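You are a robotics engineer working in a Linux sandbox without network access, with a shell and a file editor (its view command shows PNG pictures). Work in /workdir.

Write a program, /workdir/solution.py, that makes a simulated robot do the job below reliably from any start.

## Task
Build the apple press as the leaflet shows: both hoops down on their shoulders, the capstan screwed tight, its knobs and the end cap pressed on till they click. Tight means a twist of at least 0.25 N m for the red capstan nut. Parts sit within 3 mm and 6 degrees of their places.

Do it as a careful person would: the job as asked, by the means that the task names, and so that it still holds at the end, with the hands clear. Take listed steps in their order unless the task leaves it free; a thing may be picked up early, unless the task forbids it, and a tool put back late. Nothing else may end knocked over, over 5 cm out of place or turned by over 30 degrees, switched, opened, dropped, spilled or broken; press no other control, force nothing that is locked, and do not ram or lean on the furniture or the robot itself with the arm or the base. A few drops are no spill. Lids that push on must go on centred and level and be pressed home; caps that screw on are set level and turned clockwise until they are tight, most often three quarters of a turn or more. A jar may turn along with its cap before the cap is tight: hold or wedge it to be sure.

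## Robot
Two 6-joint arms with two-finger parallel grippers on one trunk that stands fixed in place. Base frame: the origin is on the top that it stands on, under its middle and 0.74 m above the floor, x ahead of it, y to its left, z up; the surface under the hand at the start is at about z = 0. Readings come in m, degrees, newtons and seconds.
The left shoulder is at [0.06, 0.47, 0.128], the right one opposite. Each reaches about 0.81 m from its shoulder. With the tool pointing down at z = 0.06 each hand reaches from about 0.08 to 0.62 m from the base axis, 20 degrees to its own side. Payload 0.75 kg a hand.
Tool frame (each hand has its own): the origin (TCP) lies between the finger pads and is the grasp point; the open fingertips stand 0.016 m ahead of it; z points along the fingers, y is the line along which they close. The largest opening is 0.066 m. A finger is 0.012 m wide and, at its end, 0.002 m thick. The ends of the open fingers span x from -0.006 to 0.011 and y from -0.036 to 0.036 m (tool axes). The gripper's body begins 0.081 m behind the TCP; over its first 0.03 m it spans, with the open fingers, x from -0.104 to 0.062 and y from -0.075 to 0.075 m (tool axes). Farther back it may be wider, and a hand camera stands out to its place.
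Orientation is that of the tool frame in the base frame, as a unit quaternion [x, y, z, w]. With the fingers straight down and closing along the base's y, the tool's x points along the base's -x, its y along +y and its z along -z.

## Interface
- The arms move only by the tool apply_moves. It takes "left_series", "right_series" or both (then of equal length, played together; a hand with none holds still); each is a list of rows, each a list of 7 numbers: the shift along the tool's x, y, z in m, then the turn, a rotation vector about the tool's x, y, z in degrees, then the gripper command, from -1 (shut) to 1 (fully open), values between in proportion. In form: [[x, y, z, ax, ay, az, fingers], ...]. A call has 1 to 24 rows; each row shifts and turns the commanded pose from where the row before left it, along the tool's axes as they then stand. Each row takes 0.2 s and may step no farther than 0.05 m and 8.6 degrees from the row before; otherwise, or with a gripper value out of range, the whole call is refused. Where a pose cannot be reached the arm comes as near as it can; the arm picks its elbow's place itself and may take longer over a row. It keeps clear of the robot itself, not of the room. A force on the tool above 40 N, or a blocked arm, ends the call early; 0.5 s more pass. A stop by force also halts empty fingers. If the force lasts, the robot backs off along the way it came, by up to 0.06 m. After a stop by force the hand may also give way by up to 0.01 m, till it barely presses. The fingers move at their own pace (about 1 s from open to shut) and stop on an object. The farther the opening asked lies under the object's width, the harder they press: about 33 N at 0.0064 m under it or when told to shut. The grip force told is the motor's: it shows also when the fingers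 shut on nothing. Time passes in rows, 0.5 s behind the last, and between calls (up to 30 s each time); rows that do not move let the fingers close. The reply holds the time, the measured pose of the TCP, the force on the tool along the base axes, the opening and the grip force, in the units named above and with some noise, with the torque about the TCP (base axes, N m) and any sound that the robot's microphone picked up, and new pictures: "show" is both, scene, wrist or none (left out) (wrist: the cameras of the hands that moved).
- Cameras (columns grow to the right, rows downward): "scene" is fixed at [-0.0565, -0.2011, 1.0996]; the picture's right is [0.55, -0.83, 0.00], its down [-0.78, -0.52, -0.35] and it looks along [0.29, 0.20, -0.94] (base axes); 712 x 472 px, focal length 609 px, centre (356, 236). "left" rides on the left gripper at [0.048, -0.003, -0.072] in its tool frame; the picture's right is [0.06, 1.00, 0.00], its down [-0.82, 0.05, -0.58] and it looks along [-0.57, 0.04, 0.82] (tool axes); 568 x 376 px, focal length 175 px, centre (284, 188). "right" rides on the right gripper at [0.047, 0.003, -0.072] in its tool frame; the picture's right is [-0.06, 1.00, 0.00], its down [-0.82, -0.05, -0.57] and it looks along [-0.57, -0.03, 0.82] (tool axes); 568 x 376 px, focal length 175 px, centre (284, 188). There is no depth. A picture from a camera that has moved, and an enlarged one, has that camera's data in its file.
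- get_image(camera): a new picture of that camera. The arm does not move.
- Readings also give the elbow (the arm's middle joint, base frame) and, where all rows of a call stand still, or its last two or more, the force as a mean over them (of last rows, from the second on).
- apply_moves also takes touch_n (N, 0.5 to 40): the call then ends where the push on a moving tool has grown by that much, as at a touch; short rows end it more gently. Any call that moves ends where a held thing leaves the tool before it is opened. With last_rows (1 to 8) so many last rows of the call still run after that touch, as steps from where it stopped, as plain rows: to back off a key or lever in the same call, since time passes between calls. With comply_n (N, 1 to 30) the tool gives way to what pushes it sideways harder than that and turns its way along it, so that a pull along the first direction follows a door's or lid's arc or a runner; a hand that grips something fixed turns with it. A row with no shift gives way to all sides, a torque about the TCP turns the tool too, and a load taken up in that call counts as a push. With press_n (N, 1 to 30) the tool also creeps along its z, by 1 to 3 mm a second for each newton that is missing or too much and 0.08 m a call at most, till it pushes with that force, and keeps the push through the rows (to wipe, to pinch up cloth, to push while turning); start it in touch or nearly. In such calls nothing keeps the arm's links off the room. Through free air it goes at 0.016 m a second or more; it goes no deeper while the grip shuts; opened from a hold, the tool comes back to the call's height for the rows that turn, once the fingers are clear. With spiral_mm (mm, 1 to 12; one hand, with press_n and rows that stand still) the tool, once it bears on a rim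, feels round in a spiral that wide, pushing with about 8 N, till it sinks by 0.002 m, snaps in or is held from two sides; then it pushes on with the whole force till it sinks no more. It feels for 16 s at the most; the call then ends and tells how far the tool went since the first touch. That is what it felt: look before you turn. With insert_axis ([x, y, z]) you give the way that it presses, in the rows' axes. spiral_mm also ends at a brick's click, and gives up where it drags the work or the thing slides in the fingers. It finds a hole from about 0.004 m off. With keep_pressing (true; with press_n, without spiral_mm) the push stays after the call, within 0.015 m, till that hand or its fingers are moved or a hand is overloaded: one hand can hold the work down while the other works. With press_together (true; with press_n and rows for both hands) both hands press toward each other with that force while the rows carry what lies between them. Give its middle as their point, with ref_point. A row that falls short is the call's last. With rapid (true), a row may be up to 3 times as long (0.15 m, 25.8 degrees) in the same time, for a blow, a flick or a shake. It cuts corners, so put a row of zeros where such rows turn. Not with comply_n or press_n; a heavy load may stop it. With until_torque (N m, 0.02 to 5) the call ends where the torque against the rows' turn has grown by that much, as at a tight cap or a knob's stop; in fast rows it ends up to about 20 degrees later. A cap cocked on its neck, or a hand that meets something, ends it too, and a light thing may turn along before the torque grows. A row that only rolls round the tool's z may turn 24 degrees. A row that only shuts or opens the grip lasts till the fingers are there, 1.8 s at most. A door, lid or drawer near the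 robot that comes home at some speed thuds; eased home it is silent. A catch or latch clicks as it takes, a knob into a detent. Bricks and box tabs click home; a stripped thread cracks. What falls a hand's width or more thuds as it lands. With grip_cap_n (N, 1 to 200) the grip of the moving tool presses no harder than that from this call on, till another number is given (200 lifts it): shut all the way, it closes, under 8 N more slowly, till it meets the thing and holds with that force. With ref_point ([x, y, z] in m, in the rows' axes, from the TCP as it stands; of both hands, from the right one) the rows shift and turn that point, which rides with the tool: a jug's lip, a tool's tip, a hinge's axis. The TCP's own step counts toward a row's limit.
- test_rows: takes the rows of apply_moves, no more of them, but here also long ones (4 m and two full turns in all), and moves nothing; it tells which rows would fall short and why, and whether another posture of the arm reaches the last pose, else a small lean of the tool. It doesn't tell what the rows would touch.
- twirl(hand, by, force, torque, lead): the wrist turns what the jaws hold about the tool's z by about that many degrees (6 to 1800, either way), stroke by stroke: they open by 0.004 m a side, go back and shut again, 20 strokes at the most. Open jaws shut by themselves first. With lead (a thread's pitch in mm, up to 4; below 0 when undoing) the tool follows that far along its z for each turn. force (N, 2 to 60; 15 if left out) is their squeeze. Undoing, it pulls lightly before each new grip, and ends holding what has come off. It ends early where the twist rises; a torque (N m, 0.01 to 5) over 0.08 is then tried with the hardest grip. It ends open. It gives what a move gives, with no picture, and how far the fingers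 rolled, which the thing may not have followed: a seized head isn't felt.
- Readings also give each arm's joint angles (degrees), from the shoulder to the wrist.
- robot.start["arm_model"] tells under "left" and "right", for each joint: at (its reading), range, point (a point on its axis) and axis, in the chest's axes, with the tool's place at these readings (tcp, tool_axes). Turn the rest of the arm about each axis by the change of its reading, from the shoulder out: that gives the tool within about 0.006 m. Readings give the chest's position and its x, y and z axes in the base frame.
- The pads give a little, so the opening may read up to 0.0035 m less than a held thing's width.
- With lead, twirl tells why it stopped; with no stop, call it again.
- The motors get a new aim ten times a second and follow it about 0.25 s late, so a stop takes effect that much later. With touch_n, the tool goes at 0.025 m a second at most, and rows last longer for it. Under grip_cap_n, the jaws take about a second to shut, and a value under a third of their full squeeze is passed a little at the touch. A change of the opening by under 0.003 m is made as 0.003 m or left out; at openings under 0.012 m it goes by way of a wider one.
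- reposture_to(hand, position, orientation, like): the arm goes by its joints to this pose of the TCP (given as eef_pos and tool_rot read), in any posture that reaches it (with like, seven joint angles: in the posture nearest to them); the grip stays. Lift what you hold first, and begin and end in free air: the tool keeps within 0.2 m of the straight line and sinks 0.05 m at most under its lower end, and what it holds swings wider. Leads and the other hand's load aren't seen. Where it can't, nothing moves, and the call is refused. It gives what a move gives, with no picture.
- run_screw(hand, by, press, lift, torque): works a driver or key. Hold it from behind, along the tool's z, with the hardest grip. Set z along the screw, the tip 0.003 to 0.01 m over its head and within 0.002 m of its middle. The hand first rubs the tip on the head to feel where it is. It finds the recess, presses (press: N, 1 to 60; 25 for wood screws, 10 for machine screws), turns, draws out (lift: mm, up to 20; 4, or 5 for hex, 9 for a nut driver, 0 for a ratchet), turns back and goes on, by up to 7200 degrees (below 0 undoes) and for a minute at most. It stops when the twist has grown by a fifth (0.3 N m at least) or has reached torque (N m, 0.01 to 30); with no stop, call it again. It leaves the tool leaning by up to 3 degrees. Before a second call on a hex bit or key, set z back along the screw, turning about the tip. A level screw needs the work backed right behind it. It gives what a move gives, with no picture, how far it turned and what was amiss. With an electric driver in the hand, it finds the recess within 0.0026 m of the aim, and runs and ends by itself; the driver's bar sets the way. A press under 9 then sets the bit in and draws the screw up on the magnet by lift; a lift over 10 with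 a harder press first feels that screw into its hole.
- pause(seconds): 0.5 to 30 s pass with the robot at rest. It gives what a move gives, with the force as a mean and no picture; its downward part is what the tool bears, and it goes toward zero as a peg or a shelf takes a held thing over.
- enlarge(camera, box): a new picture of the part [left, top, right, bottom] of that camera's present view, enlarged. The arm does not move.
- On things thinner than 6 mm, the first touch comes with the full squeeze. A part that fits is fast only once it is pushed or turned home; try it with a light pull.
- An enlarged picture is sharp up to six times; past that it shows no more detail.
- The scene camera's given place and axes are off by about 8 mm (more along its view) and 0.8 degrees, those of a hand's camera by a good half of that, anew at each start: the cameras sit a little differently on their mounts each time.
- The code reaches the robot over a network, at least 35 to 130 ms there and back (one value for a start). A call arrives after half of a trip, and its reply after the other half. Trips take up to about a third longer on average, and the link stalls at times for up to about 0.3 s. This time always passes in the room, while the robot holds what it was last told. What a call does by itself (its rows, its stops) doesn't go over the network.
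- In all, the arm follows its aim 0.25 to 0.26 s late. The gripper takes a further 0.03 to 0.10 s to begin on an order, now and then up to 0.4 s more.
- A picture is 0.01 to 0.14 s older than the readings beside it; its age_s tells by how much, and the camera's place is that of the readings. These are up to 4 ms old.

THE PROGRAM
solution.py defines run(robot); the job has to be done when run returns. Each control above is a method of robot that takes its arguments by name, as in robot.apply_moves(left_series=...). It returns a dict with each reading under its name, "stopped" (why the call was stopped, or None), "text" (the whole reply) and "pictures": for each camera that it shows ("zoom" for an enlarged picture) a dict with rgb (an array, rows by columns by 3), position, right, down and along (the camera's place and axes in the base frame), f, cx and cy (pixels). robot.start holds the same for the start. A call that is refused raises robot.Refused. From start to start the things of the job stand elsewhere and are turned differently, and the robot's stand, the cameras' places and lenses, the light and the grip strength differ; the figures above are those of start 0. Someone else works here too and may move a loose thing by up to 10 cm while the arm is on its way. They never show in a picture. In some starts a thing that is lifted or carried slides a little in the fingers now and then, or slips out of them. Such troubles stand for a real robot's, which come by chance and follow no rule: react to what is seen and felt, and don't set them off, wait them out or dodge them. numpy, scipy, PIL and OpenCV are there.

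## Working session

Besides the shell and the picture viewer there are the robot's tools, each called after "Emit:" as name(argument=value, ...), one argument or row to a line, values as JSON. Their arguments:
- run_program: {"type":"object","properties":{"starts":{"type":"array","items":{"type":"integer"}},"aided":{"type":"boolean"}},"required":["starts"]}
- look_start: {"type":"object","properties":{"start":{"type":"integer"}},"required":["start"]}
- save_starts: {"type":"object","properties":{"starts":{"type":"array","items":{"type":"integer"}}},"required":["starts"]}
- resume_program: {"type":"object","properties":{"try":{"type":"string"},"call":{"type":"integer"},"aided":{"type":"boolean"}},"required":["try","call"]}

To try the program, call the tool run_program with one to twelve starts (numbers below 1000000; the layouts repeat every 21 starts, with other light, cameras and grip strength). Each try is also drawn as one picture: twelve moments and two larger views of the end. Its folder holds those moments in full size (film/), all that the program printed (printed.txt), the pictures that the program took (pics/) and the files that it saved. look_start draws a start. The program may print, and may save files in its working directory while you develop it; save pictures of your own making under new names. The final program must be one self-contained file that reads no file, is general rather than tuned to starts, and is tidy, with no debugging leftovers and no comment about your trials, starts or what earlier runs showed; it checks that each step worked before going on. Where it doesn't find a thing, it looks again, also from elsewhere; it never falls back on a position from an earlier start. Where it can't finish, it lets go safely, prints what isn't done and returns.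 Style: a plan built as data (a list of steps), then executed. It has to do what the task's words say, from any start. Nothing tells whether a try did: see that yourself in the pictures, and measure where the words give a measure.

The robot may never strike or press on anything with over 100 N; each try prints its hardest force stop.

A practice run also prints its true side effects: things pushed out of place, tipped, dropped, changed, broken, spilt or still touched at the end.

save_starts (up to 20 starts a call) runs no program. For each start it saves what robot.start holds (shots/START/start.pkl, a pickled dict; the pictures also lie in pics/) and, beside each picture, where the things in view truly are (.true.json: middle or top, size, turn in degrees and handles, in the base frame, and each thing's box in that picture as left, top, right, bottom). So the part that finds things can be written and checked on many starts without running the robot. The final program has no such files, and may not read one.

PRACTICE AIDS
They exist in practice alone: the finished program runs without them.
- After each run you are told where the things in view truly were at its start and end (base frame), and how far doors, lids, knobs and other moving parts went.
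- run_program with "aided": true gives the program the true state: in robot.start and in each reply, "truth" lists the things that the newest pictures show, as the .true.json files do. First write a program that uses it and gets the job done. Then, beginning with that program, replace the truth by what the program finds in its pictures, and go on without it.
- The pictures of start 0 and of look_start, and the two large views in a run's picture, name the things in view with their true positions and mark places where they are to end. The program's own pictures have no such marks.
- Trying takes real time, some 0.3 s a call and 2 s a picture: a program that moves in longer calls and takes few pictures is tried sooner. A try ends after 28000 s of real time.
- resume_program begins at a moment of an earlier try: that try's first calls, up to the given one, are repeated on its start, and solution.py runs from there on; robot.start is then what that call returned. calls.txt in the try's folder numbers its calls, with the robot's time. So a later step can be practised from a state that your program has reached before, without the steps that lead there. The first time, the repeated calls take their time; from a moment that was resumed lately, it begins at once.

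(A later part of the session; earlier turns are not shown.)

```bash
cd /workdir; cat src/40_find.py src/50_space.py
```

```text
# ---------------------------------------------------------------- finding things in a picture

BENCH = np.array([[-0.09, -0.55], [0.74, 0.57]])
RACK_TOPS = rack_mesh(lit=True)
DOUBTFUL, SURE, CLEAR = 0.36, 0.48, 0.58     # ratings of a match


def over_bench(picture):
    ground = picture.on_plane(np.dstack(np.meshgrid(*map(np.arange, picture.size))))[..., :2]
    return ((ground > BENCH[0]) & (ground < BENCH[1])).all(-1)


def tints(picture):
    """Which pixels have the colour of the bench and of each sort of part; the bench gives the white balance."""
    logs = np.log(picture.smooth + 4)
    warm, blue, light = logs[..., 0] - logs[..., 1], logs[..., 2] - logs[..., 1], logs[..., 1]
    bench = over_bench(picture) & (np.hypot(warm + 0.06, blue + 0.14) < 0.17) & (warm + blue < -0.06) & (light > 4.1)
    usual = [np.median(v[bench]) for v in (warm, blue, light)] if bench.mean() > 0.02 else (-0.05, -0.14, 5.1)
    warm, blue, light = warm - usual[0], blue - usual[1], light - usual[2]
    strength, hue = np.hypot(warm, blue), np.arctan2(blue, warm) / DEG
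    red = (warm > 0.35) & ((hue > -10) | (warm > 0.9))
    glare = picture.smooth[..., 0] > 243
    return {'bench': (strength < 0.07) & (light > -0.3) & ~glare, 'red': red,
            'wood': (strength > 0.11) & (hue > -58) & (hue < -10) & ~red | glare & (blue < -0.03) & (blue > -0.35),
            'brass': (strength > 0.25) & (hue < -56) & (hue > -110) | glare & (blue < 0.04),
            'black': (light < -0.6) & (strength < 0.3),
            'pale': (warm + blue > 0.08) & (strength < 0.3) & (hue > -10) & (light > -0.6) | glare & (blue > 0)}


def tinted(picture, thing, blockers):
    """What share of a thing's bare surface has its tint in the picture."""
    pose, kind = inv(picture.pose) @ thing.pose, thing.kind
    spots = carry(pose, kind.skin[::max(1, len(kind.skin) // 900)])
    spots = spots[picture.inside(picture.pixels(spots)) & (spots[:, 2] > 0.005)]
    depths = depths_behind(spots / spots[:, 2:], fronts(picture, [(kind.mesh, pose), *blockers])[0]).min(1)
    columns, rows = np.round(picture.pixels(spots[depths > spots[:, 2] - 0.7 * MM])).astype(int).T
    return tints(picture)[kind.tint][rows, columns].sum() / (len(rows) + 1)


def stamp(picture, mesh, pose):
    """A mesh's silhouette and the pixel of its upper left corner."""
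    points, front, _ = facets(picture, mesh, pose)
    pixels = np.clip(picture.pixels(points), -picture.size, 2 * picture.size)
    corner = np.floor(pixels.min(0)).astype(int)
    image = np.zeros((np.ceil(pixels.max(0)).astype(int) - corner + 1)[::-1], np.uint8)
    for triangle in ((pixels - corner) * 16).astype(np.int32)[mesh.faces[front]]:
        cv2.fillConvexPoly(image, triangle, 1, shift=4)
    return image, corner


def window(image, corner, size):
    """A cut from an image, with zeros where it reaches over the edge."""
    return cv2.warpAffine(image, np.c_[np.eye(2), -np.asarray(corner)], tuple(map(int, size)), flags=cv2.INTER_NEAREST)


def silhouette(picture, mesh, pose):
    image, corner = stamp(picture, mesh, pose)
    return window(image, -corner, picture.size) > 0


def disc(radius):
    return cv2.getStructuringElement(cv2.MORPH_ELLIPSE, (2 * int(radius) + 1,) * 2)


class Search:
    """Explains a picture's coloured patches, the largest first, by things that rest on the bench or the rack."""

    def __init__(self, picture, known):
        distance = np.linalg.norm(picture.on_plane(picture.size / 2) - picture.pose[:3, 3])
        self.picture = picture.shrunk(min(1, 1800 * distance / picture.f))
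        self.small = picture.shrunk(min(1, 800 * distance / picture.f))
        self.fine = self.small.f / distance * MM        # pixels to a millimetre
        self.back = inv(picture.pose)
        self.tints = tints(self.small)
        robot = cv2.morphologyEx(self.tints['black'].astype(np.uint8), cv2.MORPH_OPEN, disc(18 * self.fine))
        self.open = over_bench(self.small) & (cv2.dilate(robot, disc(3 * self.fine)) == 0)
        self.known = []
        for mesh, pose in picture.covers:
            self.strike(mesh, pose, 2)
        for thing in known:
            self.accept(thing, 4)

    def strike(self, mesh, pose, margin):
        if carry(pose, mesh.middle)[2] > 0.02:
            self.open &= cv2.dilate(silhouette(self.small, mesh, pose).astype(np.uint8), disc(margin * self.fine + 0.5)) == 0

    def accept(self, thing, margin=2):
        self.known.append(thing)
        before = self.open.copy()
        self.strike(thing.kind.mesh, self.back @ thing.pose, margin)
        if thing.kind is RACK:
            self.reopen(before & silhouette(self.small, RACK_TOPS, self.back @ thing.pose))

    def reopen(self, tops):
        """Lets the rack's bright tops count as bench, so that a darker stave shows against them."""
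        tops = cv2.erode(tops.astype(np.uint8), disc(1.5 * self.fine)) > 0
        if tops.sum() > 20:
            light = self.small.smooth[..., 1]
            bright = tops & (light > 0.68 * np.percentile(light[tops], 70))
            self.tints = {name: mask | bright if name == 'bench' else mask & ~bright for name, mask in self.tints.items()}
            self.open |= tops

    def values(self, kind):
        """What each pixel says for a thing of this kind that would cover it."""
        own = self.tints[kind.tint] | self.tints[kind.trim or kind.tint]
        other = 0.0 if kind in (LEAFLET, SILVER_HOOP) else 0.25
        return (self.open * np.where(own, 1, np.where(self.tints['bench'], -1, -other))).astype(np.float32)

    def supported(self, kind, pose):
        """The pose, raised onto the rack if it lies over that."""
        middle = carry(pose, kind.mesh.middle)
        for rack in (thing for thing in self.known if thing.kind is RACK):
            if (np.abs(carry(inv(rack.pose), middle)[:2]) < [0.058, 0.105]).all():
                lying = kind.mesh.radius > 0.03 and (kind is not STAVE or pose[2, 2] < 0.5)
                return shift(z=(21.7 if lying else 8) * MM - carry(pose, kind.mesh.points)[:, 2].min()) @ pose
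        return pose

    def slide(self, kind, pose, values, slack):
        """Shifts a pose along the bench to where its silhouette gains most."""
        image, corner = stamp(self.small, kind.mesh, self.back @ pose)
        size = np.array(image.shape[::-1])
        slack = np.ceil(slack * size).astype(int)
        gains = cv2.matchTemplate(window(values, corner - slack, size + 2 * slack), image.astype(np.float32), cv2.TM_CCORR)
        _, gain, _, place = cv2.minMaxLoc(gains)
        middle = carry(pose, kind.mesh.middle)
        return gain, shift(*(self.small.on_plane(self.small.project(middle) + place - slack, middle[2]) - middle)) @ pose

    def proposals(self, kind, seed):
        """The poses near a pixel that fit the colours best, a few for each way that the kind can rest."""
        values, found = self.values(kind), []
        for rest in kind.rests:
            upright, middle = rest[2, 2] > 0.9, carry(rest, kind.mesh.middle)
            spot = self.small.on_plane(seed, middle[2])
            yaws = np.arange(0, 360 / kind.turns if upright else 360, 15 if kind.mesh.radius > 0.055 else 30) * DEG
            tried = [self.slide(kind, flat(*spot[:2], yaw) @ shift(*-middle[:2]) @ rest, values, 0.55)
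                     for yaw in yaws if kind is not LEAFLET or np.cos(yaw) > 0.9]
            found += sorted(tried, key=lambda pair: -pair[0])[:6 if upright else 3]
        return [self.slide(kind, self.supported(kind, pose), values, 0.1) for _, pose in found]

    def judge(self, kind, pose):
        """Fits the edges; gives how well edges and colours agree, how many pixels speak for it, and the pose."""
        middle = carry(pose, kind.mesh.middle)
        near = [(thing.kind.mesh, self.back @ thing.pose) for thing in self.known if np.linalg.norm(thing.middle - middle) < 0.16]

        ray, doubt = unit(middle - self.picture.pose[:3, 3]), self.picture.doubt

        def seen(x):
            return self.back @ about(middle, twist(np.r_[x[3] * ray, x[4:], 0]) @ flat(*x[:3])) @ pose

        reach = self.picture.span(0.003 + 0.06 * kind.mesh.radius, carry(pose, kind.mesh.points))
        found = fit([(self.picture, kind.mesh, self.picture.covers + near)], lambda x: [seen(x)],
                    [0.006, 0.006, 0.3, doubt, 5 * doubt, 5 * doubt], narrowing(max(reach, 6), 4))
        image, corner = stamp(self.small, kind.mesh, seen(found.x))
        values = window(self.values(kind), corner, image.shape[::-1])[image > 0]
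        share = values.sum() / (np.count_nonzero(values) + 0.25 * np.sum(values == 0) + 1)
        return found.score * np.clip(share + 0.3, 0, 1), values.sum(), about(middle, flat(*found.x[:3])) @ pose

    def clashes(self, kind, pose):
        points = carry(pose, kind.skin[::4])
        return any(np.mean(cKDTree(carry(other.pose, other.kind.skin)).query(points, distance_upper_bound=0.003)[0] < 1) > 0.25
                   for other in self.known if other.kind is not RACK and np.linalg.norm(other.middle - points[0]) < 0.15)

    def shows(self, thing, tint=None):
        """What share of a thing lies in the part of the picture that isn't explained yet (and has this tint)."""
        if carry(self.back, thing.middle)[2] < 0.05 or not self.small.inside(self.small.project(thing.middle)):
            return 0.0
        image, corner = stamp(self.small, thing.kind.mesh, self.back @ thing.pose)
        return window((self.open & self.tints.get(tint, True)).astype(np.uint8), corner, image.shape[::-1])[image > 0].mean()

    def confirm(self, thing):
        """The thing as the picture shows it close to where it was."""
        near = self.slide(thing.kind, thing.pose, self.values(thing.kind), 0.008 / thing.kind.mesh.radius)[1]
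        rating, _, pose = max((self.judge(thing.kind, pose) for pose in (thing.pose, near)), key=lambda option: option[0])
        return Thing(thing.kind, pose, rating)

    def find(self, wanted, least=DOUBTFUL):
        """The things in view that aren't known yet; wanted lists their kinds, one entry for each."""
        found, wanted = [], list(wanted)
        for tint in dict.fromkeys(kind.tint for kind in wanted):
            fresh = np.ones_like(self.open)
            for _ in range(60):
                kinds = dict.fromkeys(kind for kind in wanted if kind.tint == tint)
                patches = (self.tints[tint] & self.open & fresh).astype(np.float32)
                density = cv2.GaussianBlur(patches, (0, 0), 4 * self.fine) * patches
                _, peak, _, seed = cv2.minMaxLoc(density + 0.1 * cv2.blur(density, (int(60 * self.fine),) * 2) * patches)
                if peak < 0.15 or not kinds:
                    break
                options = [(gain, kind, pose) for kind in kinds for gain, pose in self.proposals(kind, seed)]
                rated = []
                for gain, kind, pose in sorted(options, key=lambda option: -option[0]):
                    if gain > 0.7 * max((option[1] for option in rated if option[0] > SURE), default=0):
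                        rating, gain, pose = self.judge(kind, pose)
                        rated += [(rating, gain, pose, kind)] * int(rating > least and not self.clashes(kind, pose))
                radius = 12 * self.fine + cv2.distanceTransform(patches.astype(np.uint8), cv2.DIST_L2, 3)[seed[::-1]]
                if rated:
                    rating, _, pose, kind = max(rated, key=lambda option: option[0] * max(option[1], 0) ** 0.5)
                    found.append(Thing(kind, pose, rating))
                    self.accept(found[-1])
                    radius = 6 * self.fine
                    if rating > least + SURE - DOUBTFUL:
                        wanted.remove(kind)
                fresh &= cv2.circle(np.zeros(fresh.shape, np.uint8), seed, int(radius), 1, -1) == 0
        return sorted(found, key=lambda thing: -thing.rating)


# ---------------------------------------------------------------- room to move

PARTS_TOP, LEAFLET_TOP = 0.115, 0.255       # no loose part is higher than the one, nothing at all than the other


@functools.lru_cache(maxsize=None)
def hand_spheres(opening):
    """Spheres (x, y, z, radius) in the tool's frame that enclose the fingers, the gripper and its cameras."""
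    half, spheres = opening / MM / 2, []
    for side in (1, -1):
        for back in (1, 4, 8, 13, 19, 26, 34, 43, 53, 64, 76, 88):
            radius = min(0.5 + 0.178 * back, 13)
            for x in np.linspace(-1.9 - 0.343 * back + radius, 8.4 + 0.195 * back - radius, 4 if back < 30 else 3):
                spheres.append((x, side * (half + 0.092 * back + radius), 14.7 - back, 1.12 * radius))
        spheres += [(22, side * (half + 16), -52, 16), (-86, side * 12, -108, 25)]
        spheres += [(x, side * y, -101, 22) for x in (-15, 15) for y in (12, 32, max(half + 22, 40))]
    spheres += [(48, 0, -85, 18), (35, 0, -105, 22), (-50, 0, -118, 26), (0, 0, -130, 36), (0, 0, -165, 38), (0, 0, -200, 42)]
    return np.array(spheres) * MM


def arm_spheres(arm, joints, opening, load=None):
    """The middles (for each row of joints) and the radii of spheres round the forearm, the hand and its load."""
    spheres = hand_spheres(round(opening, 3))
    if load:
        points = carry(load.pose, load.kind.skin[::max(1, len(load.kind.skin) // 160)])
        spheres = np.vstack([spheres, np.c_[points, np.full(len(points), MM)]])
    tools = arm.tool(np.atleast_2d(joints))
    elbows, wrists, _ = arm.links(joints)
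    middles = spheres[:, :3] @ tools[:, :3, :3].transpose(0, 2, 1) + tools[:, None, :3, 3]
    forearm = wrists[:, None] + np.linspace(0.12, 1, 7)[:, None] * (elbows - wrists)[:, None]
    return np.concatenate([middles, forearm], 1), np.r_[spheres[:, 3], np.full(7, 0.042)]


class Space:
    """What an arm has to keep clear of: the bench, these things and its own upper arm."""
    FAR = 0.04

    def __init__(self, things, more=(), floor=0.0):
        self.tree = cKDTree(np.vstack([*(carry(thing.pose, thing.kind.skin) for thing in things), *more]))
        self.floor = floor

    def room(self, arm, joints, opening, load=None):
        """For each row of joints, the least distance to an obstacle and the height of the lowest point."""
        middles, radii = arm_spheres(arm, joints, opening, load)
        distances = middles[..., 2] - self.floor + 0.005 * (radii < 0.003)
        for group in (radii < 0.012, radii >= 0.012):
            nearest = self.tree.query(middles[:, group], distance_upper_bound=self.FAR + radii[group].max())[0]
            distances[:, group] = np.minimum(distances[:, group], nearest)
        upper = arm.links(joints)[0] - arm.shoulder
        offsets = middles[:, :-7] - arm.shoulder
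        along = np.clip((offsets * upper[:, None]).sum(2) / (upper ** 2).sum(1, keepdims=True), 0, 1)
        own = np.linalg.norm(offsets - along[..., None] * upper[:, None], axis=2) - 0.045
        distances[:, :-7] = np.minimum(distances[:, :-7], own)
        return np.minimum((distances - radii).min(1), self.FAR), (middles[..., 2] - radii).min(1)

    def gaps(self, arm, joints, opening, load=None):
        """The least distance to an obstacle for each row of joints; under zero where they aren't allowed."""
        joints = np.atleast_2d(joints)
        allowed = arm.allows(joints)
        return np.where(allowed, self.room(arm, np.where(allowed[:, None], joints, USUAL), opening, load)[0], -1.0)

    def route(self, arm, goal, height):
        """Rows of joints that take the arm to the goal; it draws up and in to get round things and over this height."""
        hops = np.radians([[0, -lift, fold, 0, 0, 0] for lift, fold in ((0, 0), (5, 0), (10, 0), (16, 4), (24, 6), (36, 16), (48, 22))])
        if not arm.allows(goal, -3 * DEG):
            raise Trouble('a place is out of reach')
        best = None
        for first, last in sorted(itertools.product(range(len(hops)), repeat=2), key=sum):
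            path = dense([arm.joints, *np.clip([arm.joints + hops[first], goal + hops[last]], LOWEST, HIGHEST), goal])
            gaps, heights = self.room(arm, path, max(arm.opening, arm.fingers), arm.load)
            places = arm.nominal(path)[:, :3, 3]
            gone = np.r_[0, np.cumsum(np.linalg.norm(np.diff(places, axis=0), axis=1))]

            def surplus(values, level, slope):
                return (values - np.minimum(level, np.minimum(values[0] + slope * gone, values[-1] + slope * (gone[-1] - gone)))).min()

            spare = min(surplus(gaps, 0.024, 0.2) + 0.002, 0.2 * (surplus(heights, height, 0.6) + 0.008))
            if surplus(gaps, 0.009, 0.05) > -0.002 and (best is None or spare > best[0]):
                best = spare, path, gaps
                if spare >= 0:
                    break
        if best is None:
            raise Trouble('there is no free way')
        return paced(arm, *best[1:])


def dense(corners):
    """Joint angles along straight lines between the corners, about a centimetre of the hand's way apart."""
    path = [corners[0]]
    for a, b in zip(corners, corners[1:]):
        path += list(np.linspace(a, b, int(np.ceil(np.abs(b - a) @ [45, 45, 45, 20, 20, 11])) + 1)[1:])
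    return np.array(path + path[-1:] * (len(path) < 2))


def paced(arm, path, gaps):
    """Rows along a path: short where little room is left, and shorter still at the start and the end."""
    poses = arm.nominal(path)
    shifts = np.linalg.norm(np.diff(poses[:, :3, 3], axis=0), axis=1)
    turns = Rotation.from_matrix(poses[:-1, :3, :3].transpose(0, 2, 1) @ poses[1:, :3, :3]).magnitude()
    pace = np.clip(0.3 + minimum_filter1d(gaps, 5)[1:] / 0.03, 0.3, 1)
    rows = np.maximum(np.maximum(shifts / 0.036, turns / (7.5 * DEG)) / pace, np.abs(np.diff(path, axis=0)).max(1) / (12 * DEG))
    total = np.r_[0, np.cumsum(rows + 1e-9)]
    steps = np.minimum(1, 0.35 * (1 + np.minimum(np.arange(int(total[-1]) + 3), np.arange(int(total[-1]) + 3)[::-1])))
    marks = np.cumsum(steps) * total[-1] / steps.sum()
    return np.stack([np.interp(marks, total, column) for column in path.T], 1)
```

```bash
cd /workdir; cat src/55_ways.py
```

```text
# ---------------------------------------------------------------- choosing arms and grasps

HOVER, LIFT = 0.045, 0.035      # how far back the hand looks before a grasp, and how far it lifts after it
APPROACH, RELEASE = 0.014, 0.009        # how much wider than the part the fingers stand
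RELAY = 6.0     # what it costs to put a part down on its way and take it anew


@dataclass
class Seat:
    """Where a part is to go: any of the poses, given in the frame of the base."""
    base: Thing
    poses: np.ndarray
    mouth: float            # how high above its place the part begins to go in
    drop: float = 0.0       # how far it may slide home by itself
    clear: float = 0.01     # how far above the mouth it is lined up
    doors: tuple = ((0, 0, 0),)     # where, from there, it may come from
    yielding: tuple = ()    # things that give way to a finger

    @property
    def entry(self):
        return self.mouth + self.clear


@dataclass
class Choice:
    """A way to take a part or to put it down, and what speaks against it."""
    cost: float = np.inf
    pose: np.ndarray = None
    drop: float = 0.0
    door: tuple = None
    thing: Thing = None
    hold: tuple = None
    seat: Seat = None

    def __lt__(self, other):
        return self.cost < other.cost


def strain(arm, poses):
    """How awkward each pose is for the arm, and how like one that failed; infinite where it has no reach to spare."""
    joints = arm.joints_for(poses.reshape(-1, 4, 4))
    _, lift, elbow, roll, wrist, spin = joints.T / DEG
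    cost = ((np.maximum(50 - elbow, 0) / 16) ** 2 + (np.maximum(40 - wrist, 0) / 20) ** 2 + (np.maximum(wrist - 105, 0) / 12) ** 2
            + (roll / 110) ** 2 + (spin / 170) ** 4 + (np.maximum(lift - 50, 0) / 12) ** 2)
    for failure in arm.failures:
        cost += 2.5 * np.exp(-(((poses.reshape(-1, 4, 4) - failure) / [0.6, 0.6, 0.6, 0.08]) ** 2).sum((1, 2)))
    return np.where(arm.allows(joints, 3 * DEG) & (elbow > 28), cost, np.inf).reshape(poses.shape[:-2])


def handy(tools):
    """Whether the fingers point downward and close along a level line."""
    return (np.abs(tools[..., 2, 1]) < 0.2) & (tools[..., 2, 2] < -0.3)


def cramp(gap, least=0.003):
    """What it costs to have only this much room."""
    return np.inf if gap < least else 2 * max(0, 1 - (gap - least) / 0.008) ** 2


def cheapest(costs, finish, bound=np.inf):
    """The best of the choices that finish gives; it only adds to their costs, so the dear ones needn't be tried."""
    best = Choice()
    for index in np.argsort(costs):
        if costs[index] >= min(best.cost, bound):
            break
        best = min(best, finish(index))
    return best


def backed(pose, distances):
    return np.array([pose @ shift(z=-distance) for distance in distances])


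def raised(pose, heights):
    return np.array([shift(z=height) @ pose for height in heights])


class Ways:
    """Finds how a part can be taken from among the things, and how it can be put down among them."""

    def __init__(self, things, brush=0.0):
        self.things, self.spaces = things, {}
        self.brush = brush      # how much closer than usual the fingers may come to what lies round a part

    def space(self, near, *but):
        key = (*np.round(near[:2], 1), *but)
        if key not in self.spaces:
            self.spaces[key] = Space([thing for thing in self.things if thing not in but and (
                thing.kind is STAND or np.linalg.norm(thing.middle - near) < 0.35 + thing.kind.mesh.radius)])
        return self.spaces[key]

    def take(self, arm, thing, grasp, bound=np.inf):
        """The choice holds the thing's pose that the grasp belongs to."""
        poses = thing.pose @ thing.kind.twins
        tools = poses @ grasp.pose
        if not handy(tools).any():
            return Choice()
        costs = np.maximum(strain(arm, tools), strain(arm, shift(z=LIFT) @ tools)) + np.where(handy(tools), 0, np.inf)
        opening = min(grasp.width + APPROACH, WIDEST)

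        def finish(index):
            joints = arm.joints_for(backed(tools[index], np.linspace(0, HOVER, 4)))
            gaps = self.space(thing.middle, thing).gaps(arm, joints, opening)
            if thing not in self.spaces:
                self.spaces[thing] = Space([thing], floor=-1)
            own = self.spaces[thing].gaps(arm, joints[:2], opening).min()
            return Choice(costs[index] + cramp(gaps.min() + self.brush) + cramp(gaps[-1], 0.009) + cramp(own + 0.008, 0.01), poses[index])

        return cheapest(costs, finish, bound)

    def put(self, arm, seat, kind, grasp, bound=np.inf, but=None):
        """The choice holds the part's pose in the frame of the seat's base."""
        tools = seat.base.pose @ seat.poses @ grasp.pose
        costs = np.maximum(strain(arm, shift(z=seat.drop) @ tools), strain(arm, shift(z=seat.entry) @ tools))
        opening, load = min(grasp.width + RELEASE, WIDEST), Thing(kind, inv(grasp.pose))
        heights = np.unique(np.r_[np.arange(0, seat.entry, 0.008), seat.drop, seat.entry])

        def finish(index):
            space = self.space(tools[index][:3, 3], but, *seat.yielding)
            gaps = space.gaps(arm, arm.joints_for(raised(tools[index], heights)), opening)
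            gaps, best = np.minimum.accumulate(gaps[::-1])[::-1], Choice()
            for height, gap in zip(heights[heights <= seat.drop], gaps):
                cost = costs[index] + cramp(gap) + height / 0.04
                if cost < best.cost:
                    away = backed(shift(z=height) @ tools[index], (0.01, 0.025, HOVER))
                    best = min(best, Choice(cost + cramp(space.gaps(arm, arm.joints_for(away), opening).min()), seat.poses[index], height))
            entry = shift(z=seat.entry) @ tools[index]
            for door in seat.doors if best.pose is not None else ():
                offset = (seat.base.pose @ best.pose)[:3, :3] @ door
                poses = np.array([shift(*offset * share) @ entry for share in (1, 0.5)])
                if strain(arm, poses[0]) < np.inf and (space.gaps(arm, arm.joints_for(poses), grasp.width, load) > [0.008, 0.002]).all():
                    return replace(best, door=door)
            return Choice()

        return cheapest(costs, finish, bound)


def bench_stops(things, kind):
    """Poses of a part on free spots of the bench, and what each costs for want of room or of a firm stand."""
    spots = np.array([(x, y) for x in np.arange(0.06, 0.5, 0.015) for y in np.arange(-0.36, 0.37, 0.015)])
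    points = np.vstack([carry(thing.pose, thing.kind.skin) for thing in things])
    room = cKDTree(points[points[:, 2] < PARTS_TOP, :2]).query(spots)[0]
    stops, costs, taken = [], [], np.zeros(len(spots), bool)
    for index in np.argsort(0.1 * np.abs(spots[:, 1]) - np.minimum(room, 0.1)):
        for rest in () if taken[index] else kind.rests:
            upright = rest[2, 2] > 0.9
            spare = room[index] - np.linalg.norm(carry(rest, kind.mesh.points)[:, :2], axis=1).max()
            for yaw in np.arange(0, 360 / kind.turns if upright else 360, 30) * DEG if spare > 0.015 else ():
                stops.append(flat(*spots[index], yaw) @ rest)
                costs.append(max(0, 2 - spare / 0.025) + 1.5 * (not upright))
        if not taken[index]:
            taken |= np.linalg.norm(spots - spots[index], axis=1) < 0.08
    return np.array(stops), np.array(costs)


def bench_strains(arm, kind, grasp, stops):
    """What it costs to have a part at each stop with this grasp, as far as the arm and the bench decide that."""
    tools = stops[:, None] @ kind.twins @ grasp.pose
    spheres = hand_spheres(round(min(grasp.width + APPROACH, WIDEST), 3))
    fits = handy(tools)
    fits[fits] = (tools[fits][:, 2, :3] @ spheres[:, :3].T + tools[fits][:, 2, 3:] - spheres[:, 3]).min(1) > 0.001
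    strains = np.full(fits.shape, np.inf)
    if fits.any():
        strains[fits] = np.maximum(strain(arm, tools[fits]), strain(arm, shift(z=LIFT) @ tools[fits]))
    return strains.min(1)


class Journey:
    """How one of some like parts gets to a seat: in one go, or by stops on the bench at which a hand takes it anew."""

    def __init__(self, ways, arms, parts, seat):
        self.ways, self.parts, self.kind = ways, parts, parts[0].kind
        self.holds = list(itertools.product(arms, self.kind.grasps + self.kind.low_grasps * any(not part.upright for part in parts)))
        self.penalties = np.array([grasp.penalty for _, grasp in self.holds])
        but = parts[0] if len(parts) == 1 else None
        self.direct = self.penalties + [self.ways.put(arm, seat, self.kind, grasp, but=but).cost for arm, grasp in self.holds]

    def pick(self, parts, onward):
        """The cheapest way to take one of the parts, given what the rest of the way costs with each hold."""
        def finish(index):
            best = Choice()
            for part in parts:
                best = min(best, replace(self.ways.take(self.holds[index][0], part, self.holds[index][1], best.cost), thing=part))
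            return replace(best, cost=best.cost + onward[index], hold=self.holds[index])

        return cheapest(onward, finish)

    def first_pick(self):
        best = self.pick(self.parts, self.direct)
        return best if best.cost < RELAY + self.direct.min() + 2 else min(best, self.pick(self.parts, self.onward))

    def stops(self):
        return bench_stops(self.ways.things, self.kind)

    def at_stops(self, arm, grasp):
        return bench_strains(arm, self.kind, grasp, self.stops[0]) + self.stops[1]

    def table(self):
        return np.stack([self.at_stops(*hold) for hold in self.holds], 1)

    def onward(self):
        """What the way to the seat costs with each hold, by up to two stops."""
        costs = self.direct
        for _ in range(2):
            from_stops = (self.table + costs).min(1, keepdims=True)
            costs = np.minimum(costs, (self.table + from_stops).min(0) + RELAY + self.penalties)
        return costs

    def stop(self, arm, grasp, bench):
        """The best seat on the bench for the part as the hand now holds it."""
        def finish(index):
            seat = Seat(bench, self.stops[0][index] @ self.kind.twins, 0, clear=0.02)
            cost = self.ways.put(arm, seat, self.kind, grasp).cost + 2 * self.stops[1][index]
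            if cost < np.inf:
                cost += self.pick([Thing(self.kind, self.stops[0][index])], self.onward).cost
            return Choice(cost, seat=seat)

        costs = self.at_stops(arm, grasp) + (self.table + self.onward).min(1)
        costs[np.argsort(costs)[60:]] = np.inf
        return cheapest(costs, finish)
```

```bash
cd /workdir; cat src/60_cell.py
```

```text
# ---------------------------------------------------------------- knowing where things are

PAN_VIEWS = ((0, 0.22, 0.24, 0), (35, 0.2, 0.2, 70), (35, 0.09, 0.25, 140), (0, 0.06, 0.24, -30), (-40, 0.1, 0.25, -140),
             (-35, 0.2, 0.21, -70), (0, 0.3, 0.19, 30), (10, 0.12, 0.3, 0))     # bearing, distance, height, spin
ERROR_SPREADS = np.r_[[0.05] * 6, [0.005] * 3, [0.008] * 3, [0.004] * 3, [0.015] * 12]
NUDGE_SPREADS = np.array([0.0025] * 3 + [0.007] * 3)
SEAT_SPREADS = [0.0012, 0.0012, 0.003, 0.04, 0.04, 0.1]
MARKS = (SILVER_HOOP, BLOCK, WASHER, CAPSTAN)
GRIP_SPREADS = np.array([0.002, 0.0006, 0.002, 0.02, 0.06, 0.02])


def facing(point, place, spin):
    """The tool's pose at a place from which the hand's camera sees the point just above the fingers."""
    way = unit(point - place)
    return shift(*place) @ turn(np.arctan2(way[1], way[0]) * Z) @ turn(np.arccos(way[2]) * Y) @ turn(spin * Z) @ turn(0.2 * Y)


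def turned_to(picture, thing):
    """The camera's pose, turned so that the thing's silhouette covers most of its colour."""
    small = picture.shrunk(min(1, 600 / picture.size[0]))
    image, corner = stamp(small, thing.kind.mesh, inv(small.pose) @ thing.pose)
    slack = np.full(2, int(0.12 * small.f))
    values = window(tints(small)[thing.kind.tint] - np.float32(0.4), corner - slack, image.shape[::-1] + 2 * slack)
    place = cv2.minMaxLoc(cv2.matchTemplate(values, image.astype(np.float32), cv2.TM_CCORR))[3]
    was = small.project(thing.middle)
    return picture.pose @ turn_onto(*(unit(np.r_[pixel - small.centre, small.f]) for pixel in (was + place - slack, was)))


def whitened(covariance, error):
    return np.linalg.solve(np.linalg.cholesky(covariance), error)


class Cell:
    """The robot, and what it knows of the things on its bench."""

    def __init__(self, robot):
        self.robot = robot
        self.arms = [Arm(robot, 'left'), Arm(robot, 'right')]
        self.bench = Thing(STAND, np.eye(4))
        self.fixed, self.built, self.loose = [self.bench], [], []
        self.pan = None
        self.askew = np.eye(4)      # from the scene camera's given pose to its true one

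    def things(self):
        return self.fixed + [self.pan] * bool(self.pan) + self.built + self.loose

    def missing(self, least=SURE):
        """The kinds of the parts whose places aren't known that surely, one entry for each part."""
        known = [thing.kind for thing in self.built + self.loose if thing.rating > least]
        known += [arm.load.kind for arm in self.arms if arm.load]
        return [kind for kind in LOOSE for _ in range(kind.count - known.count(kind))]

    def displace(self, thing, move):
        for moved in [thing] + self.built * (thing is self.pan):
            moved.pose = move @ moved.pose

    # moving

    def travel(self, arm, pose):
        """Takes a tool round all that is in its way to a pose, the other arm being parked first; with None, it parks."""
        other = self.arms[self.arms[0] is arm]
        if pose is not None:
            self.park(other)
        arm.nudge, arm.sighted = np.eye(4), None
        arm.anchor()
        middles, radii = arm_spheres(other, other.joints, other.opening, other.load)
        shell = middles[0, :, None] + radii[:, None, None] * unit(np.array(list(itertools.product((-1, 0, 1), repeat=3))))
        space, goal = Space(self.things(), [shell.reshape(-1, 3)]), PARKED if pose is None else arm.joints_for(pose)
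        stopped = arm.follow(space.route(arm, goal, PARTS_TOP if self.pan else LEAFLET_TOP))
        if stopped:
            raise Trouble(f'the {arm.side} arm was stopped on its way: {stopped}')

    def park(self, arm):
        if not arm.parked:
            self.travel(arm, None)

    # pictures

    def overhead(self):
        """The scene camera's view, put together from enlarged pictures."""
        whole = self.robot.get_image(camera='scene')['pictures']['scene']['rgb']
        high, wide = whole.shape[0] // 4, whole.shape[1] // 4
        tiles, rows = [], []
        for top in range(0, 4 * high, high):
            rows.append([])
            for left in range(0, 4 * wide, wide):
                tiles.append(self.robot.enlarge(camera='scene', box=[left, top, left + wide, top + high])['pictures']['zoom'])
                ratios = (whole[top:top + high, left:left + wide] + 1.0) / (cv2.resize(tiles[-1]['rgb'], (wide, high)) + 1.0)
                rows[-1].append(np.minimum(tiles[-1]['rgb'] * np.median(ratios, axis=(0, 1)), 255).astype(np.uint8))
        picture = Picture(dict(tiles[0], rgb=np.vstack([np.hstack(row) for row in rows])))
        picture.pose = picture.told @ self.askew
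        return picture

    def shoot(self, arm, points=None, margin=8):
        """A picture of the hand's camera, enlarged to these points or else to the view ahead of the fingers."""
        lens = arm.lens
        if points is None:
            middle, half = lens.size * [0.5, 0], lens.size * 0.36
        else:
            pixels = np.clip(lens.pixels(carry(inv(arm.camera()), points)), 0, lens.size)
            middle = (pixels.min(0) + pixels.max(0)) / 2
            half = lens.size / 2 * np.clip(((np.ptp(pixels, axis=0) + 2 * margin) / lens.size).max(), 1 / 6, 1)
        middle = np.clip(middle, half, lens.size - half)
        picture = Picture(self.robot.enlarge(camera=arm.side, box=np.r_[middle - half, middle + half].tolist())['pictures']['zoom'])
        picture.pose, picture.doubt = arm.camera(), 0.003
        hand = inv(picture.pose) @ arm.tool()
        picture.covers = [(finger_mesh(arm.opening + 0.002 * bool(arm.load)), hand)]
        if arm.load:
            picture.covers.append((arm.load.kind.mesh, hand @ arm.load.pose))
        return picture

    def blockers(self, picture, middle, but=None):
        back = inv(picture.pose)
        return [(thing.kind.mesh, back @ thing.pose) for thing in self.things() if thing is not but
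                and thing.kind is not STAND and np.linalg.norm(thing.middle - middle) < 0.12 + thing.kind.mesh.radius]

    def sight(self, arm, picture, thing, slack=0.006, but=None):
        """Corrects the arm's pose and the thing's place by a picture of the hand's camera; gives the match's score.

        The upper parts of the press count as marks of the pan, of which they hide much.
        """
        tool, middle = arm.tool(), thing.middle
        marks = [thing] + [part for part in self.built if thing is self.pan and part is not but and part.kind in MARKS]
        targets = [(picture, mark.kind.mesh, picture.covers + self.blockers(picture, middle, mark)) for mark in marks]

        def moves(x):
            return tool @ twist(x[:6]) @ inv(tool), about(middle, flat(*x[6:]))

        def poses_of(x):
            nudge, move = moves(x)
            return [inv(nudge @ picture.pose) @ move @ mark.pose for mark in marks]

        score, best = 0.0, None
        since = 1 if arm.sighted is None else min(1, 0.2 + np.abs(arm.joints - arm.sighted).max() / (25 * DEG))
        for wide in (slack, 0.012, 0.025):
            if score < CLEAR:
                prior = [*since * NUDGE_SPREADS, wide / 2, wide / 2, 5 * wide if thing.kind.turns < 24 else 1e-4]
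                found = fit(targets, poses_of, prior, narrowing(max(picture.span(wide, marks[-1].points), 6)))
                if max(found.score, found.scores[0]) > max(score + 0.04, DOUBTFUL):
                    score, best = max(found.score, found.scores[0]), found
        if best:
            nudge, move = moves(best.x)
            arm.nudge, arm.sighted, picture.pose = nudge @ arm.nudge, arm.joints, nudge @ picture.pose
            self.displace(thing, move)
        return score

    def examine(self, arm, thing, guesses=()):
        """A built part as the hand's camera shows it: close to its pose or, if that fits clearly better, to a guess."""
        guesses = [np.eye(4), *guesses]
        picture = self.shoot(arm, np.vstack([self.pan.points, *(carry(thing.pose @ guess, thing.kind.mesh.points) for guess in guesses)]), 4)
        self.sight(arm, picture, self.pan, 0.004, thing)
        back, reaches = inv(picture.pose), narrowing(picture.span(0.006, thing.points))
        blockers, seen = picture.covers + self.blockers(picture, thing.middle, thing), []
        for guess in guesses:
            found = fit([(picture, thing.kind.mesh, blockers)], lambda x: [back @ thing.pose @ guess @ twist(x)], SEAT_SPREADS, reaches)
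            seen.append(Thing(thing.kind, thing.pose @ guess @ twist(found.x), found.score))
            seen[-1].rating *= min(1, tinted(picture, seen[-1], blockers) / 0.05)
        return max(seen, key=lambda option: option.rating + 0.06 * (option is seen[0]))

    def gauge(self, arm, picture, slacks=(1.0, 3.0)):
        """Measures how the part lies in the hand; a wider slack counts only if it fits clearly better. Gives the score."""
        load, (fingers, hand) = arm.load, picture.covers[0]
        middle = carry(arm.tool() @ load.pose, load.kind.mesh.middle)
        scale, found = picture.f / np.linalg.norm(middle - picture.pose[:3, 3]), None
        for slack in slacks:
            wider = fit([(picture, load.kind.mesh, [(fingers, hand)] + self.blockers(picture, middle))],
                        lambda x: [hand @ about(PAD, twist(x)) @ load.pose], slack * GRIP_SPREADS,
                        np.geomspace(max(slack * 0.005 * scale, 3), 3, 3))
            if found is None or wider.score > found.score + 0.09:
                found = wider
        if found.score > DOUBTFUL:
            load.pose = about(PAD, twist(found.x)) @ load.pose
            picture.covers[1] = load.kind.mesh, hand @ load.pose
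        return found.score

    # the start

    def find_fixed(self, picture):
        search = Search(picture, self.things())
        for kind, least in ((LEAFLET, 0.17), (PAN, DOUBTFUL), (RACK, DOUBTFUL)):
            if not any(thing.kind is kind for thing in self.things()):
                for thing in search.find([kind], least)[:1]:
                    if kind is PAN:
                        self.pan = thing
                    else:
                        self.fixed.append(thing)

    def find_fingers(self, arm):
        """Where the camera sits on the hand, as the fingertips show it."""
        targets = []
        for opening in (0.03, WIDEST):
            arm.grip(opening)
            arm.send([arm.aim] * 2)
            picture = self.shoot(arm, carry(arm.tool(), [[0, 0.04, 0.018], [0, -0.04, 0.018], [-0.01, 0, -0.01]]))
            targets.append((picture, finger_mesh(arm.opening, False), []))
        found = fit(targets, lambda x: [inv(twist(x) @ arm.mount)] * 2, ERROR_SPREADS[6:12], (60, 30, 12, 5))
        arm.errors[6:12] = found.x
        return found

    def view_pan(self, arm):
        """Looks at the pan from many postures; gives the joints, the pan's pose to the camera and its covariance."""
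        views, middle = [], self.pan.pose[:3, 3]
        toward, space = unit((middle - arm.shoulder) * [1, 1, 0]), Space(self.things(), floor=PARTS_TOP)
        for bearing, distance, height, spin in PAN_VIEWS:
            place = middle - distance * carry(turn(arm.sign * bearing * DEG * Z), toward) + height * Z
            pose = facing(middle + 0.04 * Z, place, arm.sign * spin * DEG)
            joints = arm.joints_for(pose)
            if arm.allows(joints, 3 * DEG) and space.gaps(arm, joints, WIDEST)[0] > 0.025:
                self.travel(arm, pose)
                picture = self.shoot(arm, self.pan.points, 22)
                seen = inv(turned_to(picture, self.pan)) @ self.pan.pose
                found = fit([(picture, PAN.mesh, picture.covers)], lambda x: [seen @ twist(x)], [0.01] * 3 + [0.05] * 3, (24, 12, 6, 3))
                if found.score > SURE:
                    views.append((arm.joints, seen @ twist(found.x), found.covariance + np.diag([0.2 * MM] * 3 + [0.08 * DEG] * 3) ** 2))
        return views

    def calibrate(self):
        """Finds the arms' errors and the pan's place together; tells whether the views agree."""
        mounts = [self.find_fingers(arm) for arm in self.arms]
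        views = [self.view_pan(arm) for arm in self.arms]
        self.park(self.arms[1])

        def residuals(x):
            back, parts = inv(self.pan.pose @ flat(*x[-3:])), []
            for arm, errors, mount, seen in zip(self.arms, x[:-3].reshape(2, -1), mounts, views):
                cameras = arm.camera(np.array([view[0] for view in seen]), errors)
                parts += [whitened(covariance, six_of(back @ camera @ pose)) for camera, (_, pose, covariance) in zip(cameras, seen)]
                parts += [whitened(mount.covariance, errors[6:12] - mount.x), errors / ERROR_SPREADS]
            return np.concatenate([*parts, x[-3:] / [0.02, 0.02, 0.1]])

        if min(map(len, views)) < 4:
            return False
        result = least_squares(residuals, np.r_[self.arms[0].errors, self.arms[1].errors, 0, 0, 0], loss='soft_l1', x_scale=0.01, max_nfev=40)
        if np.percentile(np.abs(result.fun), 90) > 4:
            return False
        self.pan.pose = self.pan.pose @ flat(*result.x[-3:])
        for arm, errors in zip(self.arms, result.x[:-3].reshape(2, -1)):
            arm.errors = errors
        return True

    def begin(self):
        """Clears the view, finds the pan and calibrates arms and cameras on it."""
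        for arm in self.arms:
            self.park(arm)
        for _ in range(3):
            self.pan, self.fixed = None, self.fixed[:1]
            self.find_fixed(self.overhead())
            if self.pan and self.calibrate():
                break
        else:
            raise Trouble('the pan was not found')
        picture = self.overhead()
        start = turned_to(picture, self.pan)
        found = fit([(picture, PAN.mesh, [])], lambda x: [inv(about(self.pan.middle, twist(x)) @ start) @ self.pan.pose],
                    [0.008] * 3 + [0.014] * 3, (16, 8, 4))
        picture.pose = about(self.pan.middle, twist(found.x)) @ start
        self.askew, self.fixed = inv(picture.told) @ picture.pose, self.fixed[:1]
        self.find_fixed(picture)
        self.review(picture)
        self.take_stock(picture)

    def follow_pan(self, picture):
        """Takes over the pan's place from the scene camera's picture, if it has been moved."""
        was, middle = self.pan.pose, self.pan.middle
        self.displace(self.pan, shift(*picture.on_plane(picture.pixels(carry(inv(turned_to(picture, self.pan)), middle)), middle[2]) - middle))
        middle = self.pan.middle
        found = fit([(picture, PAN.mesh, self.blockers(picture, middle, self.pan))],
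                    lambda x: [inv(picture.pose) @ about(middle, flat(*x)) @ self.pan.pose], [0.005, 0.005, 0.2], (40, 16, 8, 4))
        self.displace(self.pan, about(middle, flat(*found.x)))
        if found.score < DOUBTFUL or np.abs(self.pan.points - carry(was, PAN.mesh.points)).max() < 0.004:
            self.displace(self.pan, was @ inv(self.pan.pose))

    # the loose parts

    def review(self, picture, reach=np.inf):
        """Brings the loose things within reach of the camera up to date with a picture, and adds those that were missing."""
        def distance(thing):
            return np.linalg.norm(thing.middle - picture.pose[:3, 3])

        search, close = Search(picture, [thing for thing in self.things() if thing not in self.loose]), reach < np.inf
        for thing in sorted(self.loose, key=distance):
            share = search.shows(thing)
            if distance(thing) < reach and share > 0.5:
                seen = search.confirm(thing)
                if seen.rating > DOUBTFUL:
                    thing.pose, thing.rating = seen.pose, max(seen.rating, thing.rating) + 0.08 * close
                elif share > 0.8 and (close or search.shows(thing, 'bench') > 0.5):
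                    self.loose.remove(thing)
                    continue
                elif share > 0.8:
                    thing.rating = min(thing.rating, SURE)
            search.accept(thing)
        self.loose += search.find(self.missing())
        for kind in LOOSE:
            rivals = sorted((thing for thing in self.loose if thing.kind is kind), key=lambda thing: -thing.rating)
            used = [thing.kind for thing in self.built + [arm.load for arm in self.arms if arm.load]].count(kind)
            for thing in rivals[kind.count - used:]:
                self.loose.remove(thing)

    def look_at(self, point):
        """Turns the camera of the nearer free hand that can do it to a place; gives its arm, if there is one."""
        space = Space(self.things(), floor=PARTS_TOP)
        for arm in sorted(self.arms, key=lambda arm: np.linalg.norm(arm.shoulder - point)):
            toward = unit((point - arm.shoulder) * [1, 1, 0])
            for back, height in ((0.02, 0.19), (0.08, 0.19), (0.15, 0.2), (0.05, 0.25), (-0.05, 0.22), (0.22, 0.22)):
                pose = facing(point, point - back * toward + height * Z, 0) @ turn(0.15 * Y)
                if not arm.load and strain(arm, pose) < np.inf and space.gaps(arm, arm.joints_for(pose), WIDEST)[0] > 0.025:
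                    arm.fingers = WIDEST
                    self.travel(arm, pose)
                    return arm
        return None

    def inspect(self, point):
        arm = self.look_at(point)
        if arm:
            self.review(self.shoot(arm), 0.4)

    def survey(self):
        """Finds the pan and the loose parts anew from above; gives the picture."""
        for arm in self.arms:
            self.park(arm)
        picture = self.overhead()
        self.follow_pan(picture)
        self.review(picture)
        return picture

    def take_stock(self, picture):
        """Lets the hands look for the parts that were hidden or unclear in this picture from above."""
        spots = np.array([(x, y, 0) for x in np.arange(0.04, 0.6, 0.17) for y in np.arange(-0.42, 0.45, 0.21)])
        for thing in [thing for thing in self.loose if thing.rating <= SURE]:
            if thing in self.loose and thing.rating <= SURE:
                self.inspect(thing.middle * [1, 1, 0])
        racks = [thing.pose[:3, 3] for thing in self.fixed if thing.kind is RACK and STAVE in self.missing(0)]
        bench = cv2.blur(cv2.dilate(tints(picture.shrunk(0.1))['bench'].astype(np.float32), disc(4)), (25, 25))
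        pixels = picture.project(spots)
        clear = picture.sample(bench, 0.1 * pixels[None])[0] * picture.inside(pixels, 100)
        for point in racks + list(spots[np.argsort(clear - 0.3 * (spots[:, 1] > 0) + 0.3 * spots[:, 0])]):
            if self.missing(0):
                self.inspect(point)
```

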